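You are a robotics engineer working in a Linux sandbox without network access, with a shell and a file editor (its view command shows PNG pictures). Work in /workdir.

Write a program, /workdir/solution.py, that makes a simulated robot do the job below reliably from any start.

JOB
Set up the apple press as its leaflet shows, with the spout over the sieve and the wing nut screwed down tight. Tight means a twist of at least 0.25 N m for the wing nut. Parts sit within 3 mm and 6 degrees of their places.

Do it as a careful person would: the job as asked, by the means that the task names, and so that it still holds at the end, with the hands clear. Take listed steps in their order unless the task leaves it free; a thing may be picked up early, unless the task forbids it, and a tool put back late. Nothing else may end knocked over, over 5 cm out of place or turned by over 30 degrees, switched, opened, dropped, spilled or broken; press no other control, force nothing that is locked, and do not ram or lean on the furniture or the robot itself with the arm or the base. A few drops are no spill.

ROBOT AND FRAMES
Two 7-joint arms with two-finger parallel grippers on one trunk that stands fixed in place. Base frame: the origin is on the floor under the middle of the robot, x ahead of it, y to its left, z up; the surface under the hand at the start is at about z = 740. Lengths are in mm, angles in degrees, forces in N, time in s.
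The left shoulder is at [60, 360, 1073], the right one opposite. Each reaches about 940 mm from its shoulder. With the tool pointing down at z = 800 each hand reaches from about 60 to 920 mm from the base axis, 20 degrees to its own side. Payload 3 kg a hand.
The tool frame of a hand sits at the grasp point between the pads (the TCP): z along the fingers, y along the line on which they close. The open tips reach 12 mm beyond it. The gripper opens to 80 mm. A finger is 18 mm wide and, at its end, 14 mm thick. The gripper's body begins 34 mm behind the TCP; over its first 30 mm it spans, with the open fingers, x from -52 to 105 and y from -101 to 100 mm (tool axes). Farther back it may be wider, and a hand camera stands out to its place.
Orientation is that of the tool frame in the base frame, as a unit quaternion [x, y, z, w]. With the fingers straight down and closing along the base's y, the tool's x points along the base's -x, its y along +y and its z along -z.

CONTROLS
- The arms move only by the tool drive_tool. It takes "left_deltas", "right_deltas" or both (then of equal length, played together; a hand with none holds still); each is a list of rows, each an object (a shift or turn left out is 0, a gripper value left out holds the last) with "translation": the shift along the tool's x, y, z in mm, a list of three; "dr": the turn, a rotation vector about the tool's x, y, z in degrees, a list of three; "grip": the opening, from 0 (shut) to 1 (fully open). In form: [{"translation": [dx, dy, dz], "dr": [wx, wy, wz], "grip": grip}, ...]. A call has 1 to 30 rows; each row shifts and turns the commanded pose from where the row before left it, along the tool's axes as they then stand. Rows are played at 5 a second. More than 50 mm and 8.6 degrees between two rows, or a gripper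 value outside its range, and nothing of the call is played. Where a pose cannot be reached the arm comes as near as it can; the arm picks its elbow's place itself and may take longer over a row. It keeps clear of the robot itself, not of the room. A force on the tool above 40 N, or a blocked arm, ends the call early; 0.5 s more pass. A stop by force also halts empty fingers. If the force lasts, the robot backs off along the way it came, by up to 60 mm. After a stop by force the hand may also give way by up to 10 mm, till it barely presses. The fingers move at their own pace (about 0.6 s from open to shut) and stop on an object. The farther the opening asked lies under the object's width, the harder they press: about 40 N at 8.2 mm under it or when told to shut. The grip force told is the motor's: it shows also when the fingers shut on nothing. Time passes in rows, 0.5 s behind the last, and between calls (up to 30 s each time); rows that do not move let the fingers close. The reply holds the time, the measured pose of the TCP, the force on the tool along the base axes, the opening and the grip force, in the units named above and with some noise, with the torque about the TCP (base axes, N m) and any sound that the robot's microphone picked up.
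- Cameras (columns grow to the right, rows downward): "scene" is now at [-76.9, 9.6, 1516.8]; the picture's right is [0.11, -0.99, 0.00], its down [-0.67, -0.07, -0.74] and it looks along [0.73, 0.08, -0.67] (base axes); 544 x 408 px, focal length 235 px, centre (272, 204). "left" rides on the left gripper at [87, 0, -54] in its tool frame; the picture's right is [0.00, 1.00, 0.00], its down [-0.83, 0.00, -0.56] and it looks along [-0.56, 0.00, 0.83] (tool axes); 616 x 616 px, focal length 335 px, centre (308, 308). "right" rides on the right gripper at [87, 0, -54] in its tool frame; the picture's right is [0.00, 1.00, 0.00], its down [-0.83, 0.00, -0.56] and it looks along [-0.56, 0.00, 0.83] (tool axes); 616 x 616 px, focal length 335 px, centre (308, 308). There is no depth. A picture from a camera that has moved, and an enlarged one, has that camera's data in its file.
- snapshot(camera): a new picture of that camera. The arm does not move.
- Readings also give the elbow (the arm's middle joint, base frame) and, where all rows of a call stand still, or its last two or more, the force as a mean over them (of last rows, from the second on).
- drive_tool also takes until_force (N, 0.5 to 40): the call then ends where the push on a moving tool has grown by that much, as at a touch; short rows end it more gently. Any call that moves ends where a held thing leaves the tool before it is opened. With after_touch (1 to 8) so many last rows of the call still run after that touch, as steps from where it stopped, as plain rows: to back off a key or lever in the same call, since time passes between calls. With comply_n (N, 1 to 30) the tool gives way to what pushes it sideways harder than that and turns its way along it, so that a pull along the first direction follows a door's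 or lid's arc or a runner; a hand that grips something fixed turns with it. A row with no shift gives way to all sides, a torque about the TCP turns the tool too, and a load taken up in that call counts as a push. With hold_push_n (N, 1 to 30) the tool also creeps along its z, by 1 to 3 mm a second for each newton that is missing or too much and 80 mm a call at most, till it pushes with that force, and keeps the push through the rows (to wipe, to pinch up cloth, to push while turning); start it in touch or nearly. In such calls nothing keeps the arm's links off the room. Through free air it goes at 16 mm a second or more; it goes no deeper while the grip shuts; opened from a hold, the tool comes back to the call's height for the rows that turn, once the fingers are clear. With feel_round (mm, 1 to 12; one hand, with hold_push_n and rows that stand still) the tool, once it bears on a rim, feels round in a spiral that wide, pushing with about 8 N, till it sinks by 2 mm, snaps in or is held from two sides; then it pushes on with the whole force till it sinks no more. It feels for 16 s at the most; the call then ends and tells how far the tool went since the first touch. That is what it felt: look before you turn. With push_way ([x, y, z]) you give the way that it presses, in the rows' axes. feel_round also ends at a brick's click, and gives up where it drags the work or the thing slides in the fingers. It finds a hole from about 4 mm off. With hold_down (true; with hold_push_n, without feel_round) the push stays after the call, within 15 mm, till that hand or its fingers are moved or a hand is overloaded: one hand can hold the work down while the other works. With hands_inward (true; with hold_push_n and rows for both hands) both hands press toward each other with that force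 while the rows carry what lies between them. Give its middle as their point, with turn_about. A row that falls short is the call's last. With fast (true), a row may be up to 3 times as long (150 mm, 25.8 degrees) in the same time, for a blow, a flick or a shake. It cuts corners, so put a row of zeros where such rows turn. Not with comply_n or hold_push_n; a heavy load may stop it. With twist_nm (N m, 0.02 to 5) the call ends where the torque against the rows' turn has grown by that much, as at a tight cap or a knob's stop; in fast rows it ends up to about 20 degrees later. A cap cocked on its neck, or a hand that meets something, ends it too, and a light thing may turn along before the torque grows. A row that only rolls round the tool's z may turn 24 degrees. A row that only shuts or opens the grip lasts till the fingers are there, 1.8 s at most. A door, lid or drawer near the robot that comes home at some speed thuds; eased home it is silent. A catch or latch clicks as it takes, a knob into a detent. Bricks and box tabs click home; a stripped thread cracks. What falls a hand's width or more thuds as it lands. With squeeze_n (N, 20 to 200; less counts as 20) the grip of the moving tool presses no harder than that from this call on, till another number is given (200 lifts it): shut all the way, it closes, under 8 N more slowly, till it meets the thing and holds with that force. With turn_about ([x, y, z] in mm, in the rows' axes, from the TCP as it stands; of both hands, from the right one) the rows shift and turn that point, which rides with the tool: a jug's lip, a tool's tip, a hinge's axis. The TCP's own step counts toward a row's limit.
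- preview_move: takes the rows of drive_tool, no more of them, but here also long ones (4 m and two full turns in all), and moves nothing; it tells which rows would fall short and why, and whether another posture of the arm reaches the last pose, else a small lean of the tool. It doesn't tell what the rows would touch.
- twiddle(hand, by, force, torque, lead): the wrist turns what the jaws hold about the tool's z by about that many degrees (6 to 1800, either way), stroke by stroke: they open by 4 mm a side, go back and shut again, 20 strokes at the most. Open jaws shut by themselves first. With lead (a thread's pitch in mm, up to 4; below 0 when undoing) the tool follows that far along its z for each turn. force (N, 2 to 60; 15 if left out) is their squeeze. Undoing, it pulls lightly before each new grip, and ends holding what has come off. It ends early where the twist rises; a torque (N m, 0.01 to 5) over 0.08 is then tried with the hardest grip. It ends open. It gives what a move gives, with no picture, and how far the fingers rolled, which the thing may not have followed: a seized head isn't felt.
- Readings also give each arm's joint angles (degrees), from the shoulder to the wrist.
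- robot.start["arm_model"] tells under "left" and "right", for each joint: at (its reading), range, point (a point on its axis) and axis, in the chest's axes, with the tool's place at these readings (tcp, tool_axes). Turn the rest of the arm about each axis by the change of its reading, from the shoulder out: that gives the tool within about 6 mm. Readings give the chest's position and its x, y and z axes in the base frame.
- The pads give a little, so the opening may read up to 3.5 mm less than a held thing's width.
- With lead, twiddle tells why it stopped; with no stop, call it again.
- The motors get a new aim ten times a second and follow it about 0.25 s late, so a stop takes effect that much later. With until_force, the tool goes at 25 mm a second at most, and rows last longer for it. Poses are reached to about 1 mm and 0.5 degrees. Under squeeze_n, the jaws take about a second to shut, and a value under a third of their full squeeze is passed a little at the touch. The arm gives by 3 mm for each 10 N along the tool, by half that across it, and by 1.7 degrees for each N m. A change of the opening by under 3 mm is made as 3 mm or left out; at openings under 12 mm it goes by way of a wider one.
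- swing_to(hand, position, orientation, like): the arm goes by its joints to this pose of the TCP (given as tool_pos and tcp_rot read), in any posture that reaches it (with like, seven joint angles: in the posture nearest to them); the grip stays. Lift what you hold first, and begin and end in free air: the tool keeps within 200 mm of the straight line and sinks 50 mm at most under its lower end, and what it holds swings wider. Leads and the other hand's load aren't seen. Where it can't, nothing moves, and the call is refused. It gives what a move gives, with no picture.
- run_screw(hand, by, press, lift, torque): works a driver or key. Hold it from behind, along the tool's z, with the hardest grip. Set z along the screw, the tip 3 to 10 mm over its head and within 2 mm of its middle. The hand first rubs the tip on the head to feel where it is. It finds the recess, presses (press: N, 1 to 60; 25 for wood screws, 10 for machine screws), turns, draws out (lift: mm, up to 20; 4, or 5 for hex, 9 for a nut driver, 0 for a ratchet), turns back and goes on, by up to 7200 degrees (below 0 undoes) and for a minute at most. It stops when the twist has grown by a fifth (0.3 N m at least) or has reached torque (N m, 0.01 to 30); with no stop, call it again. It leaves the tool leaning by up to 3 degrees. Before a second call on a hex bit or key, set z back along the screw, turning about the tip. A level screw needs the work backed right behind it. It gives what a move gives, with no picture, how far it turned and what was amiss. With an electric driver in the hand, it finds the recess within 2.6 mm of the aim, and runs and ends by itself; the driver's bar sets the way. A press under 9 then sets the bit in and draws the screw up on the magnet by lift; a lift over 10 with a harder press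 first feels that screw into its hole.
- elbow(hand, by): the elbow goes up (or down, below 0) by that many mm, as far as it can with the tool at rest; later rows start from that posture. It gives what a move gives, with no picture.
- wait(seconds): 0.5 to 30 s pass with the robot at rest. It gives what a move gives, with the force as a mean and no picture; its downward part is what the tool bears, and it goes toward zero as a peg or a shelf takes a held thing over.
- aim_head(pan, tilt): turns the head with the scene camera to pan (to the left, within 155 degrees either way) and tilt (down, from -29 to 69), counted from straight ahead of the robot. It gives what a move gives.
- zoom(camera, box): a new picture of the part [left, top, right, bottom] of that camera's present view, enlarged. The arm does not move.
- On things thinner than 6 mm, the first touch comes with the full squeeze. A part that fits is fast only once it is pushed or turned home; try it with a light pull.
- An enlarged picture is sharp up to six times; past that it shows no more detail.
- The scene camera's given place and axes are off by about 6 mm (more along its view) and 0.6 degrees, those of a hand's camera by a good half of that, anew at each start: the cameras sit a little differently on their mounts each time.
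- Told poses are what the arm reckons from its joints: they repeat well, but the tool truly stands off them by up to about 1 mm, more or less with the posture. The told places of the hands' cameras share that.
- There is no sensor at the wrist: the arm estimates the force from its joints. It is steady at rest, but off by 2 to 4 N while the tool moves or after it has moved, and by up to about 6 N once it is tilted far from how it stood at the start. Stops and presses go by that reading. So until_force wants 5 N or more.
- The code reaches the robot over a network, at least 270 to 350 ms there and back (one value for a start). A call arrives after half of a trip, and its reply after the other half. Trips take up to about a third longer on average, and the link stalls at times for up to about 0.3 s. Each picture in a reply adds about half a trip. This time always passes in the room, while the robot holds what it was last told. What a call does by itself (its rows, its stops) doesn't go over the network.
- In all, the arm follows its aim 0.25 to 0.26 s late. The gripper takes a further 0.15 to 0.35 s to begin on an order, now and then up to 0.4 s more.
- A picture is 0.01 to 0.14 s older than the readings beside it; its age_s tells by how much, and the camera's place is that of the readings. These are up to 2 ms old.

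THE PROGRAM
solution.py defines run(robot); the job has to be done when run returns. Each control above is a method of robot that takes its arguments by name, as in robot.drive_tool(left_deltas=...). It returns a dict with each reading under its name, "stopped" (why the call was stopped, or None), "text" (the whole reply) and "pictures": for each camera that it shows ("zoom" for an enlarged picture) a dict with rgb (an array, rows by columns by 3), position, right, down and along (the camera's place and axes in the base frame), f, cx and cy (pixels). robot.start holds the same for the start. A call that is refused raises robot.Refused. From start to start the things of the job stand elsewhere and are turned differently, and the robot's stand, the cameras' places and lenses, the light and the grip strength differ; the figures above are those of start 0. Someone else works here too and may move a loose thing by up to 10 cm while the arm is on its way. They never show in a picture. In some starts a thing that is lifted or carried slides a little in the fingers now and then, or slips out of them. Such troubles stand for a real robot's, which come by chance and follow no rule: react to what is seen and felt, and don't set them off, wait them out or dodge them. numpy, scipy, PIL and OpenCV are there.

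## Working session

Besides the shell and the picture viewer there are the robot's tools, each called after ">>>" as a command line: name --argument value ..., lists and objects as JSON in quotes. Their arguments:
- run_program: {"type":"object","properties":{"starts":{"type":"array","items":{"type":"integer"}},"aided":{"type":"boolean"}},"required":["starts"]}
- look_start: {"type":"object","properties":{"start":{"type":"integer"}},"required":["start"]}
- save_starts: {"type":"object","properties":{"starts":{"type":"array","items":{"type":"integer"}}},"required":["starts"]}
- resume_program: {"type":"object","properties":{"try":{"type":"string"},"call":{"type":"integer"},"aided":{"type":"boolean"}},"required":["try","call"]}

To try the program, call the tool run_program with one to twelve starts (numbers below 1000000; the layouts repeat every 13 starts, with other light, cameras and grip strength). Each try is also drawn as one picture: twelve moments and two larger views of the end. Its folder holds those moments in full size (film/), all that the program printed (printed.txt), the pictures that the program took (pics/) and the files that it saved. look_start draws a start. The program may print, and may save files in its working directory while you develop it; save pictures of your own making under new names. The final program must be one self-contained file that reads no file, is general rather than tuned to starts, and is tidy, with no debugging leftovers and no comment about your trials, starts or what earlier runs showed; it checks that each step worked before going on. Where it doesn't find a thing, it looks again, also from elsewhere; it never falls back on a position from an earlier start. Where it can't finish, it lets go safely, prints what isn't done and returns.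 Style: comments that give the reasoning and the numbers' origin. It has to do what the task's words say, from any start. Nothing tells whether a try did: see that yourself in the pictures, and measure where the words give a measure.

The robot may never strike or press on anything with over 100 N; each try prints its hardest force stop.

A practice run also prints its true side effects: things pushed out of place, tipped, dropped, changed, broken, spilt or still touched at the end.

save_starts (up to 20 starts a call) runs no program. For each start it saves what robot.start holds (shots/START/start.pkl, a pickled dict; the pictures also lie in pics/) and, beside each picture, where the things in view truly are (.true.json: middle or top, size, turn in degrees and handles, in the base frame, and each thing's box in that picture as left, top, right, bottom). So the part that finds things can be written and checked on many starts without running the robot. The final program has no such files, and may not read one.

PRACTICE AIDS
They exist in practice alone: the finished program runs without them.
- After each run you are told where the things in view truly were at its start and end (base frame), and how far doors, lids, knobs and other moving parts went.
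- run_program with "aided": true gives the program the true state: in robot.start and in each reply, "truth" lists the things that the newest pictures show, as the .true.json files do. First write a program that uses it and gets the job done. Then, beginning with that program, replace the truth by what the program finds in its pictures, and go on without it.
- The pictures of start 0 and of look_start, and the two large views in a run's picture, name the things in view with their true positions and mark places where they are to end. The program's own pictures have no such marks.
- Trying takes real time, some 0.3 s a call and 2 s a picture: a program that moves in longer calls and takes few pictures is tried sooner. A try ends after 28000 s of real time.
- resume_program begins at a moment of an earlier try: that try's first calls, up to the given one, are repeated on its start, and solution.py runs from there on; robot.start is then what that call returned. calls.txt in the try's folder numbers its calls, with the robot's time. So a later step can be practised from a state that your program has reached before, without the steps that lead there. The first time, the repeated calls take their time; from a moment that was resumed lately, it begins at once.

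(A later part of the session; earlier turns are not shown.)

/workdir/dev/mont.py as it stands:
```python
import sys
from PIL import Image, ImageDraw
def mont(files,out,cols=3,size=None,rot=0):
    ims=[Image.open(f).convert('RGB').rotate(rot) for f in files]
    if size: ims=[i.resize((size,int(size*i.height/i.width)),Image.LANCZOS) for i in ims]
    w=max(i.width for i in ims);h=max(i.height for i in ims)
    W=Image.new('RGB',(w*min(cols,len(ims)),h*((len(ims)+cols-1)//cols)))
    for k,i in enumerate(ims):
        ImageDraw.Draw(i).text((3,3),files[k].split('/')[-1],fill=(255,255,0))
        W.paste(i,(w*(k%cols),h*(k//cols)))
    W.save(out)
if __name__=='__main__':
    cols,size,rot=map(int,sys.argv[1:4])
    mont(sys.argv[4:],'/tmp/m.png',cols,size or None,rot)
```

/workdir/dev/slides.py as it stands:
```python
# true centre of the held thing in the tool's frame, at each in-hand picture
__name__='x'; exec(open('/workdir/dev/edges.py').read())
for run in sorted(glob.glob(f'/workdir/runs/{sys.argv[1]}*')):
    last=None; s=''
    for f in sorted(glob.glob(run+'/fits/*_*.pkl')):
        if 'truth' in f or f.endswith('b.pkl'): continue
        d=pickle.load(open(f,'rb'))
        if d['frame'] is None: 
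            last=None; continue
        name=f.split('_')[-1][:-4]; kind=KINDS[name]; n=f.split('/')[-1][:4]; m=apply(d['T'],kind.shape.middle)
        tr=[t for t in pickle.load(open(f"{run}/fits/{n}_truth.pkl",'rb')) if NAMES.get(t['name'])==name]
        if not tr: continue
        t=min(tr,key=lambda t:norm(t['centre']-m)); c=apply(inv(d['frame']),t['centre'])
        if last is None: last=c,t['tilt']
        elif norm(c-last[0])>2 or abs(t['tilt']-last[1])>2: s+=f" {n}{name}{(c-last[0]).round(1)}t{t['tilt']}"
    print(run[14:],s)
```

```bash
cd /workdir && python3 dev/lg.py 024_start45 44 62 2; python3 dev/lg.py 024_start46 44 400 0 | cut -c1-170; python3 dev/slides.py 024
```

```text
# 024_start45
calib [-3.42 2.85 0.71 0.12 -0.3 -0.02] [625.44 104.93 740.04] 1.6691747852489507 0.9050952929649614
 44 fit bag share=0.08 d=[ 0.82 1.4 0. -0. 0. -2.62] at=[426.5 682.36 740. ] yaw=-67.7 tilt=0.0
44 == take beaker right g2 cost=0.1 from [515.87 263.56 739.99] yaw -105 to [522.76 102.13 758. ] yaw -133 cpu=13
 45 t=108 l n=21 p=[450.8,400.7,1109.4] F=[0.6,-0.8,-0.1] o=79.9
 err [ 0.8 0.7 -0.6 -0.1 -0.1 -0.1]
 46 t=113 r n=21 p=[518.9,262.0,874.4] F=[1.7,0.3,-0.2] o=65.9
 err [ 3.2 -0.8 -2.2 -0.3 0. -0.3]
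 47 fit beaker share=0.89 d=[-0.05 -0.54 0.01 0. -0. 0. ] at=[515.82 264.52 739.99] yaw=-105.0 tilt=0.0
 48 t=118 r n=3 u p=[516.1,263.9,790.7] F=[0.5,1.1,-0.4] o=65.9
 err [0.5 0.1 0.1 0.2 0.1 0.1]
 49 t=119 r n=1 u p=[516.2,263.7,786.5] F=[1.0,0.3,-0.2] o=65.9
 err [ 0.6 -0.1 -0.1 0.2 0.1 0.1]
 50 t=121 r n=1 p=[515.7,263.7,786.9] F=[0.1,-0.4,-0.6] o=54.7
 51 fit beaker share=0.74 d=[-0.18 -0.19 -0.03 -0.2 -0.19 0.13] at=[515.84 264.83 739.83] yaw=-105.0 tilt=0.3
 51 fit beaker share=0.73 d=[-0.22 -0.14 -0.03 -0.18 -0.25 0.05] at=[515.81 264.88 739.84] yaw=-104.9 tilt=0.3
 52 t=124 r n=1 {'until_force': 14.0} p=[515.7,263.6,816.9] F=[0.8,-0.1,-2.5] o=54.7
 err [ 0. -0.1 0. -0. -0. 0. ]
52 == put [522.76 102.13 758. ] -133.4
 53 t=126 r n=11 p=[447.3,158.0,854.8] F=[-0.4,1.4,0.1] o=0.0 STOP7 the held thing left t 
53 TROUBLE put a beaker slipped out of the fingers
53 == recover
53 == search beaker
 54 t=131 r n=19 p=[449.6,-399.7,1110.1] F=[1.4,0.3,0.4] o=0.0
 err [-0.4 0.3 0.1 -0.1 0. -0.2]
 55 t=133 swing r n=0 {'hand': 'right','position': [449.6,-399.7,1110.1],'orientation': [0.002,1.0,-0.001,0.0],'like': [-7.517819334077376,-29.208279745441416,1.5849841198485115,141.9091139059673,0.7181427452143722,67.272107628415
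 56 t=136 l n=15 p=[452.1,251.6,1034.4] F=[1.4,1.2,-0.7] o=79.9
 err [ 0.1 -0.3 0.3 0. -0.1 -0. ]
 58 t=140 l n=12 p=[364.7,201.9,1034.2] F=[1.2,-0.1,-1.8] o=79.9
 err [-0.3 0.4 0.1 0.2 0.5 0.2]
 60 t=144 l n=12 p=[374.1,100.8,1034.4] F=[0.5,-0.1,-1.5] o=79.9
 err [ 0.2 -0.7 0.3 -0.1 -0.3 -0.2]
 61 t=146 elbow l n=0 {'hand': 'left','by': 18.493768989205364} p=[374.3,101.1,1034.3] F=[0.9,-0.5,-0.9] o=79.9
# 024_start46
calib [ 4.88 -3.4 -2.04 -0.19 -0.1 0.32] [636.01 52.85 740.02] -1.142619153301137 0.8659567806949164
 44 fit bag share=0.09 d=[ 0.51 -0.4 -0. -0. 0. 0.97] at=[606.28 733.29 740. ] yaw=-105.2 tilt=0.0
44 == take beaker right g3 cost=0.1 from [515.2 219.92 739.96] yaw -90 to [533.01 55.54 758.05] yaw -136 cpu=13
52 == put [533.01 55.54 758.05] -136.1
 verdict beaker True [-0.2 0.4 -0.1] -0.3 0.0
61 == take sieve left g3 cost=0.1 from [542.68 337.41 739.98] yaw 165 to [533.23 54.9 789.72] yaw 44 cpu=14
69 == put [533.23 54.9 789.72] 43.9
 verdict sieve True [-1. -0.9 -0.2] -0.0 0.3
78 == drag block left g103 cost=4.9 from [822.69 33.91 740.08] yaw 6 to [779.21 177.47 740.08] yaw 6 cpu=26
 81 fit block share=0.44 d=[-0.49 0.04 -0.01 0. 0. -0.9 ] at=[822.2 33.95 740.07] yaw=4.9 tilt=0.0
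81 TROUBLE drag a block was not where it had been
81 == recover
81 == search block
91 !! find_at block True (array([822.56,33.53,750.87]),0)
91 == inspect
 verdict sieve True [-0.3 -0.2 0.9] 0.0 0.4
100 == drag block left g295 cost=4.8 from [822.58 33.56 740.87] yaw -174 to [779.17 177.14 740.87] yaw -174 cpu=42
108 == take drip pan left g1 cost=0.4 from [692.58 256.66 739.94] yaw 74 to [636.01 52.85 820.02] yaw 179 cpu=48
115 == put [636.01 52.85 820.02] 178.9
 118 fit pan share=0.38 d=[ 0.13 -0.04 0.21 -0.02 0.15 0.03] at=[ 636.24 53.53 1035.89] yaw=178.7 tilt=0.5
 118 fit pan share=0.52 d=[ 0.23 -0.22 -0.86 -0. -0.74 0.01] at=[ 645.21 53.27 1062.53] yaw=178.8 tilt=12.5
118 TROUBLE put a drip pan is not seen in the fingers
118 == recover
118 == lay_down
 120 fit pan share=0.34 d=[ 0.03 0.04 0.1 -0.01 0.11 -0.02] at=[830.31 657.33 785.05] yaw=-179.9 tilt=0.3
124 == search drip pan
134 !! fallen drip pan 0 (array([812.42,656.2 ,751.67]),0) 0.74 6s
134 !! find_at drip pan True (array([812.42,656.2 ,751.67]),0)
134 !! verdict drip pan False [-175.2 -606.8 -79.6] 1.4 0.4
134 == take drip pan left g1 cost=1.2 from [823.4 656.28 740.55] yaw -180 to [636.01 52.85 820.02] yaw 179 cpu=62
141 == put [636.01 52.85 820.02] 178.9
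 143 fit pan share=0.50 d=[ 0.09 -0.09 0.24 -0.01 0.19 0.03] at=[ 636.58 51.96 1035.27] yaw=178.7 tilt=0.1
143 TROUBLE put a drip pan has slid too far in the fingers
143 == recover
143 == lay_down
149 == search drip pan
158 !! fallen drip pan 0 (array([745.56,323.66,751.42]),0) 0.8 6s
158 !! find_at drip pan True (array([745.56,323.66,751.42]),0)
158 !! verdict drip pan False [-115. -272.9 -79.8] -28.8 0.3
158 == take drip pan left g0 cost=2.7 from [755.07 318.22 740.27] yaw 150 to [636.01 52.85 820.02] yaw 179 cpu=75
165 == put [636.01 52.85 820.02] 178.9
 167 fit pan share=0.21 d=[ 1.06 0.02 1.23 0. 0.94 -0.01] at=[ 634.04 58.17 1036.28] yaw=-179.9 tilt=0.1
 167 fit pan share=0.54 d=[ 0.13 -0.18 0.45 -0.14 0.16 -0. ] at=[ 631.93 57.98 1050.04] yaw=-179.9 tilt=6.7
 169 fit pan share=0.31 d=[-0.06 -0.03 -0.13 -0.01 -0.15 0.01] at=[ 635.61 52.11 1011.74] yaw=178.7 tilt=0.3
171 TROUBLE put a drip pan slipped out of the fingers
171 == recover
171 == search drip pan
180 !! fallen drip pan 0 (array([527.13,24.63,815.93]),36) 0.17 16s
180 !! fallen drip pan 45.0 (array([570.01,21.05,865.57]),119) 0.25 17s
180 !! find_at drip pan False (array([624.48,49.12,937.64]),0)
208 !! fallen drip pan 0 (array([669.06,423.1 ,751.06]),0) 0.8 6s
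208 !! find_at drip pan True (array([669.06,423.1 ,751.06]),0)
208 !! verdict drip pan False [ -36.6 -370.8 -80.2] -104.1 0.2
208 == take drip pan left g60 cost=3.8 from [666.22 412.6 739.84] yaw 75 to [636.01 52.85 820.02] yaw 179 cpu=123
215 == put [636.01 52.85 820.02] 178.9
 verdict drip pan True [ 0.9 0.2 -0.4] 0.2 0.4
224 == take cage right g0 cost=1.6 from [ 757.44 -141.78 739.99] yaw -8 to [635.79 53.56 823.35] yaw -163 cpu=126
232 TROUBLE take the fingers did not close on a cage as they should
232 == recover
232 == search cage
240 !! fallen cage 0 (array([ 700.32,-164.65,792.06]),11) 0.23 9s
240 !! fallen cage 45.0 (array([ 689.88,-165.92,817.53]),68) 0.2 9s
240 !! find_at cage False (array([ 757.48,-141.94,779.98]),0)
269 !! fallen cage 0 (array([983.55,561.89,792.82]),8) 0.18 8s
269 !! fallen cage 45.0 (array([986.03,546.47,812.74]),89) 0.22 8s
269 !! find_at cage False False
278 !! fallen cage 0 (array([791.52,540.4 ,872.39]),30) 0.15 8s
278 !! fallen cage 45.0 (array([787.83,510.72,874.41]),82) 0.2 7s
278 !! find_at cage False False
287 !! fallen cage 0 (array([630.53,57.56,867.54]),15) 0.19 11s
287 !! fallen cage 45.0 (array([591.33,35.53,879.58]),80) 0.25 10s
287 !! find_at cage False False
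287 TROUBLE search a cage was not found
287 == recover
287 == search cage
313 !! fallen cage 0 (array([ 700.27,-176.7 ,785.37]),8) 0.31 9s
313 !! fallen cage 45.0 (array([ 699.33,-184.85,806. ]),27) 0.23 9s
313 !! find_at cage False False
324 !! fallen cage 0 (array([985.78,540.98,800.31]),20) 0.19 8s
324 !! fallen cage 45.0 (array([986.06,556.69,806.77]),42) 0.24 8s
324 !! find_at cage False False
334 !! fallen cage 0 (array([ 704.42,-173.85,780.61]),0) 0.8 2s
334 !! find_at cage True (array([ 704.42,-173.85,780.61]),0)
334 !! verdict cage False [ 73. -226.1 -82.7] -2.9 0.2
334 == inspect
 verdict sieve True [0.2 0.6 1.2] 0.0 0.2
 verdict drip pan True [ 0.6 0.5 -0.2] 0.2 0.3
345 == take cage right g2 cost=1.5 from [ 704.32 -173.8 740.61] yaw -130 to [635.79 53.56 823.35] yaw 53 cpu=241
353 == put [635.79 53.56 823.35] 52.9
 verdict cage True [1.1 0.4 0.8] -0.3 0.1
362 == take pulp bag left g19 cost=0.8 from [831.43 491.76 740. ] yaw 78 to [636.01 52.85 855.32] yaw 89 cpu=244
370 == put [636.01 52.85 823.32] 88.9
 verdict pulp bag True [-0.2 0.7 0.6] 0.1 0.1
379 == take pulp bag left g39 cost=0.9 from [625.47 540.92 740. ] yaw 110 to [636.01 52.85 855.32] yaw -91 cpu=245
386 == put [636.01 52.85 823.32] -91.1
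 395 fit bag share=0.52 d=[ 0.58 -1.43 0.18 0.13 0.18 4. ] at=[636.58 51.41 823.5 ] yaw=-87.1 tilt=0.2
395 !! verdict pulp bag False [0.4 3.4 0.8] -0.9 0.4
395 TROUBLE advance a pulp bag does not seem to be in its place
395 == recover
395 == search pulp bag
024_start14  0302nut[-2.2 -1.9 -1.2]t1 0304nut[-2.  -2.  -0.8]t1
024_start43  0135cage[-1.   0.1  3.6]t1 0137cage[-1.1 -0.4  3.3]t2 0335nut[0.4 0.4 0.7]t0 0337nut[0.  0.1 0.3]t0
024_start45 
024_start46  0118pan[60.5  1.5 56.6]t62 0120pan[ 8.8  1.6 21.8]t15 0143pan[ 9.1 -0.4 21.9]t16 0145pan[ 9.3 -0.1 21.1]t15 0167pan[18.5 18.6 23.3]t19 0169pan[ 4.4 11.2 10.3]t13 0219pan[-1.7  0.7  1.3]t1
```

```bash
cd /workdir && for r in runs/022_start* runs/024_start*; do echo $r $(grep -o ' g=[0-9.]*' $r/log.txt | cut -d= -f2 | sort -n | tail -30 | head -1); done; python3 dev/lg.py 024_start46 112 119 3 | grep -v err| cut -c1-160;  python3 dev/lg.py 024_start46 386 395 2 | grep -v err| cut -c1-160; python3 dev/lg.py 024_start43 44 430 0 | grep -v '^ *verdict\|== put' | cut -c1-150 | grep -B3 -A8 TROUBLE; python3 dev/lg.py 024_start14 44 430 0 | grep -v '^ *verdict' | cut -c1-150 | grep -B3 -A8 TROUBLE
```

```text
runs/022_start0 40.1
runs/022_start10 37.1
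runs/022_start3 32.2
runs/024_start14 41.1
runs/024_start43 32.2
runs/024_start45 0.2
runs/024_start46 20.9
# 024_start46
 112 t=297 l n=1 u p=[717.1,342.5,757.4] F=[-0.2,-2.5,0.9] M=[0.39,0.06,0.12] o=34.1 g=0.1 q7=-102.6 q=[-27.2,53.1,29.4]
 113 t=298 l n=1 p=[717.0,342.6,757.4] F=[-0.3,-2.5,0.9] M=[0.33,0.08,0.08] o=23.9 g=21.3 q7=-102.6 q=[-27.2,53.1,29.4]
 114 fit pan share=0.83 d=[ 0.15 -0. 0.2 -0.01 0. 0.05] at=[692.71 256.59 739.79] yaw=74.0 tilt=0.1
 115 t=301 l n=1 {'until_force': 14.0} p=[717.0,342.5,786.6] F=[2.1,-0.9,-2.1] M=[0.38,0.21,0.12] o=23.9 g=20.9 q7=-102.3 q=[-28.1,49.6,30.5]
115 == put [636.01 52.85 820.02] 178.9
 116 t=307 l n=22 p=[547.2,55.0,1053.8] F=[-1.2,-2.2,-0.9] M=[0.37,-0.09,0.19] o=23.9 g=21.3 q7=5.2 q=[-60.4,-37.1,86.3]
 117 t=308 elbow l n=0 {'hand': 'left','by': 61.17958308491552} p=[547.1,55.3,1054.1] F=[-0.3,-1.7,-0.5] M=[0.22,0.13,0.27] o=23.9 g=20.8 q7=28.6 q=[-56.2,-10.9
 118 fit pan share=0.38 d=[ 0.13 -0.04 0.21 -0.02 0.15 0.03] at=[ 636.24 53.53 1035.89] yaw=178.7 tilt=0.5
 118 fit pan share=0.52 d=[ 0.23 -0.22 -0.86 -0. -0.74 0.01] at=[ 645.21 53.27 1062.53] yaw=178.8 tilt=12.5
118 TROUBLE put a drip pan is not seen in the fingers
118 == recover
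118 == lay_down
 119 t=315 l n=22 p=[741.2,656.9,803.0] F=[-1.4,-0.1,1.2] M=[0.05,0.09,0.25] o=23.9 g=20.9 q7=-8.1 q=[-49.8,55.0,29.9]
# 024_start46
 386 t=1162 l n=1 {'until_force': 14.0} p=[594.1,564.1,836.8] F=[1.7,-0.7,-1.2] o=48.7
386 == put [636.01 52.85 823.32] -91.1
 387 t=1169 l n=29 p=[666.4,27.7,1100.8] F=[-1.3,-1.6,-1.0] o=48.7
 388 fit bag share=0.97 d=[-0. 0. -0.03 0.01 -0.02 -0.01] at=[ 641.39 52.4 1034.36] yaw=-91.2 tilt=0.2
 389 t=1176 l n=5 u p=[661.3,29.4,975.4] F=[-0.8,0.0,-1.0] o=48.7
 390 fit bag share=0.97 d=[ 0.01 -0. -0.02 0.01 -0.01 -0.02] at=[635.66 53.79 909.57] yaw=-91.2 tilt=0.2
 391 t=1178 l n=2 p=[660.5,27.9,975.9] F=[-1.1,-1.0,-0.5] o=48.7
 392 t=1180 l n=2 u p=[661.9,28.0,921.8] F=[2.3,-0.7,-1.2] o=48.7
 393 t=1182 l n=2 p=[662.0,27.9,922.0] F=[1.2,-0.5,1.4] o=57.7
 394 t=1190 l n=4 u p=[661.2,27.6,1102.0] F=[-0.6,-1.5,0.6] o=57.7
 395 fit bag share=0.94 d=[ 0.36 0.06 0. -0. -0. 0.64] at=[639.24 52.85 823.33] yaw=-92.0 tilt=0.0
 395 fit bag share=0.52 d=[ 0.58 -1.43 0.18 0.13 0.18 4. ] at=[636.58 51.41 823.5 ] yaw=-87.1 tilt=0.2
 395 fit bag share=0.94 d=[ 0.38 -0.25 0.64 -0.29 -0.31 -0.01] at=[639.62 52.59 823.96] yaw=-92.0 tilt=0.4
395 !! verdict pulp bag False [0.4 3.4 0.8] -0.9 0.4
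395 TROUBLE advance a pulp bag does not seem to be in its place
395 == recover
395 == search pulp bag
44 == take beaker left g3 cost=0.1 from [563.91 260.27 739.99] yaw 120 to [582.22 90.08 757.96] yaw 135 cpu=13
60 == take sieve left g2 cost=0.1 from [563.87 358.54 740.04] yaw 135 to [582.22 90.08 789.66] yaw 135 cpu=14
76 == take drip pan left g1 cost=0.4 from [734.14 328.35 740.04] yaw 176 to [685.02 90.25 819.96] yaw -180 cpu=25
83 TROUBLE take a drip pan slipped out of the fingers
83 == recover
83 == search drip pan
92 !! fallen drip pan 0 (array([723.4 ,328.86,751.5 ]),0) 0.76 6s
92 !! find_at drip pan True (array([723.4 ,328.86,751.5 ]),0)
92 !! verdict drip pan False [ -49.7 -238.5 -79.7] -3.7 0.3
92 == inspect
101 == take drip pan left g1 cost=1.2 from [734.32 328.21 740.34] yaw 176 to [685.02 90.25 819.96] yaw -180 cpu=44
125 == take cage right g2 cost=1.6 from [742.24 -97.6 740.02] yaw -132 to [684.69 91.08 823.28] yaw 72 cpu=47
--
192 == take half-moon board right g29 cost=2.2 from [ 801.57 -300.35 739.94] yaw -77 to [684.69 91.08 895.18] yaw -90 cpu=56
208 == take block right g11 cost=0.6 from [ 556.21 -339.29 739.96] yaw 125 to [684.69 114.08 927.18] yaw 0 cpu=60
225 == take block right g11 cost=0.9 from [ 565.25 -156.48 739.97] yaw 129 to [684.69 68.08 927.18] yaw 0 cpu=63
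233 TROUBLE take the fingers did not close on a block as they should
233 == recover
233 == search block
241 !! fallen block 0 (array([ 655.83,-154.57,749.78]),2) 0.8 3s
241 !! find_at block True (array([ 655.83,-154.57,749.78]),2)
241 !! verdict block False [ -28.9 -222.7 -187.4] -54.9 1.6
241 == inspect
252 == take block left g4 cost=0.9 from [576.98 -47.59 740.04] yaw -8 to [685.05 67.25 927.16] yaw 0 cpu=71
268 == take block left g28 cost=0.6 from [ 656.05 -154.39 739.78] yaw 125 to [708.02 90.29 947.16] yaw 90 cpu=73
160 == put [609.93 86.71 895.41] 83.8
169 == take half-moon board left g54 cost=3.6 from [790.8 64.39 739.91] yaw -14 to [610.35 87.12 895.41] yaw -96 cpu=33
177 == put [610.35 87.12 895.41] -96.1
177 TROUBLE put the left hand has no free way
177 == recover
177 == lay_down
183 == search half-moon board
192 !! find_at half-moon board True (array([647.78,479.69,756.7 ]),1)
192 !! verdict half-moon board False [-394.3 -31.4 -154.7] 5.8 0.8
192 == take half-moon board left g39 cost=0.7 from [621.03 479.8 740.34] yaw -90 to [610.35 87.12 895.41] yaw -96 cpu=38
199 == put [610.35 87.12 895.41] -96.1
208 == take block right g11 cost=0.6 from [ 534.17 -108.48 740.11] yaw 153 to [612.4 109.58 927.41] yaw -6 cpu=42
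```

```bash
cd /workdir && F=runs/024_start46/fits; python3 dev/mont.py 3 500 0 $F/0081_block.jpg $F/0113_pan.jpg $F/0118_pan.jpg $F/0143_pan.jpg $F/0217_pan.jpg $F/0395_bag.jpg 2>&1 | tail -3; ls $F | grep '^011[0-9]\|^021[0-9]' | grep jpg | tr '\n' ' '
```

```text
    fp = builtins.open(filename, "rb")
FileNotFoundError: [Errno 2] No such file or directory: 'runs/024_start46/fits/0113_pan.jpg'
0110_pan.jpg 0114_pan.jpg 0118_pan.jpg 0118_panb.jpg 0210_pan.jpg 0214_pan.jpg 0214_panb.jpg 0217_pan.jpg 0217_panb.jpg 0219_pan.jpg 
```

```bash
cd /workdir && F=runs/024_start46/fits; python3 dev/mont.py 3 500 0 $F/0081_block.jpg $F/0114_pan.jpg $F/0118_pan.jpg $F/0143_pan.jpg $F/0217_pan.jpg $F/0395_bag.jpg 2>&1 | tail -3; python3 dev/lg.py 024_start43 80 84 3 | grep -v err| cut -c1-200; python3 dev/lg.py 024_start46 208 224 2 | grep -v err| cut -c1-130
```

```text
# 024_start43
 80 t=184 l n=1 u p=[644.0,333.9,756.7] F=[-1.6,-2.3,1.4] M=[0.24,-0.04,0.13] o=34.0 g=0.1 q7=1.8 q=[0.6,36.7,1.2]
 81 t=185 l n=1 p=[643.9,334.3,756.4] F=[-1.9,-1.7,1.3] M=[0.23,-0.18,0.17] o=23.9 g=31.7 q7=2.1 q=[0.8,36.7,1.0]
 82 fit pan share=0.90 d=[ 0.03 -0. 0.09 -0.04 0.04 -0.04] at=[734.12 328.04 739.8 ] yaw=176.0 tilt=0.2
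 83 t=188 l n=1 {'until_force': 14.0} p=[644.2,333.8,784.3] F=[-0.6,-2.9,1.1] M=[0.39,0.05,0.03] o=0.0 g=25.1 q7=2.0 q=[0.5,32.5,1.4] STOP1 the held thing left t 
83 TROUBLE take a drip pan slipped out of the fingers
83 == recover
83 == search drip pan
 84 t=191 l n=12 p=[687.6,414.9,1034.7] F=[-2.4,-3.5,0.6] M=[0.36,-0.26,-0.14] o=0.0 g=25.7 q7=-64.4 q=[-20.0,17.7,18.4]
# 024_start46
208 !! fallen drip pan 0 (array([669.06,423.1 ,751.06]),0) 0.8 6s
208 !! find_at drip pan True (array([669.06,423.1 ,751.06]),0)
208 !! verdict drip pan False [ -36.6 -370.8 -80.2] -104.1 0.2
208 == take drip pan left g60 cost=3.8 from [666.22 412.6 739.84] yaw 75 to [636.01 52.85 820.02] yaw 179 cpu=123
 209 t=590 l n=15 p=[741.2,416.1,850.7] F=[-0.6,-2.0,3.0] o=14.9
 210 fit pan share=0.78 d=[-0.55 -0.05 -0.05 0. -0. -0.25] at=[667.17 412.55 739.78] yaw=74.5 tilt=0.2
 211 t=595 l n=3 u p=[742.4,416.5,764.1] F=[-2.2,-0.9,3.3] o=14.9
 212 t=596 l n=1 u p=[742.3,416.7,761.0] F=[-2.7,-0.7,2.9] o=14.9
 213 t=597 l n=1 p=[742.3,416.6,761.0] F=[-2.4,-1.4,2.6] o=4.3
 214 fit pan share=0.78 d=[-0.19 1.04 0.3 -0.34 -0.44 0.06] at=[668.03 412.84 739.32] yaw=74.1 tilt=0.5
 214 fit pan share=0.83 d=[ 0.76 0.52 -1.43 0.27 -0.44 0.35] at=[667.49 413.31 738.03] yaw=74.4 tilt=0.5
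 215 t=600 l n=1 {'until_force': 14.0} p=[742.8,416.9,791.3] F=[-2.8,-0.8,0.1] o=4.3
215 == put [636.01 52.85 820.02] 178.9
 216 t=605 l n=22 p=[613.4,122.9,1055.5] F=[0.0,-1.3,-2.7] o=4.3
 217 fit pan share=0.71 d=[-0.44 0.05 0.03 -0.09 -0.64 -0.09] at=[ 635.88 52.11 1033.17] yaw=178.8 tilt=0.8
 217 fit pan share=0.89 d=[ 0.06 -0.18 0.49 0.04 0.21 -0.04] at=[ 635.28 51.69 1031.09] yaw=178.9 tilt=0.8
 218 t=608 l n=3 u p=[613.7,124.2,1035.2] F=[1.7,-1.4,-2.2] o=4.3
 219 fit pan share=0.90 d=[-0. -0.01 0.01 -0. -0.01 0. ] at=[ 635.96 52.75 1012.08] yaw=178.8 tilt=0.2
 220 t=610 l n=2 p=[614.8,124.2,1035.6] F=[0.8,-1.5,-1.9] o=4.3
 221 t=618 l n=5 u p=[612.9,123.7,841.1] F=[0.7,-1.9,0.2] o=4.3
 222 t=620 l n=2 p=[612.9,123.7,841.2] F=[0.6,-1.7,1.5] o=15.2
 223 t=629 l n=5 u p=[613.8,122.8,1055.8] F=[0.8,-0.7,-0.5] o=15.2
 224 fit pan share=0.74 d=[ 0.45 -0.2 -0.01 -0. 0. 0.13] at=[634.96 52.64 820.01] yaw=179.0 tilt=0.0
 224 fit pan share=0.75 d=[-0.95 -0.25 -0.4 -0.38 0.03 0.21] at=[635.06 52.6 819.62] yaw=179.1 tilt=0.4
 224 fit pan share=0.74 d=[ 0.08 -0.06 -0.4 -0.35 -0.01 0.08] at=[635.04 52.58 819.61] yaw=179.1 tilt=0.4
 verdict drip pan True [ 0.9 0.2 -0.4] 0.2 0.4
224 == take cage right g0 cost=1.6 from [ 757.44 -141.78 739.99] yaw -8 to [635.79 53.56 823.35] yaw -163 cpu=126
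```

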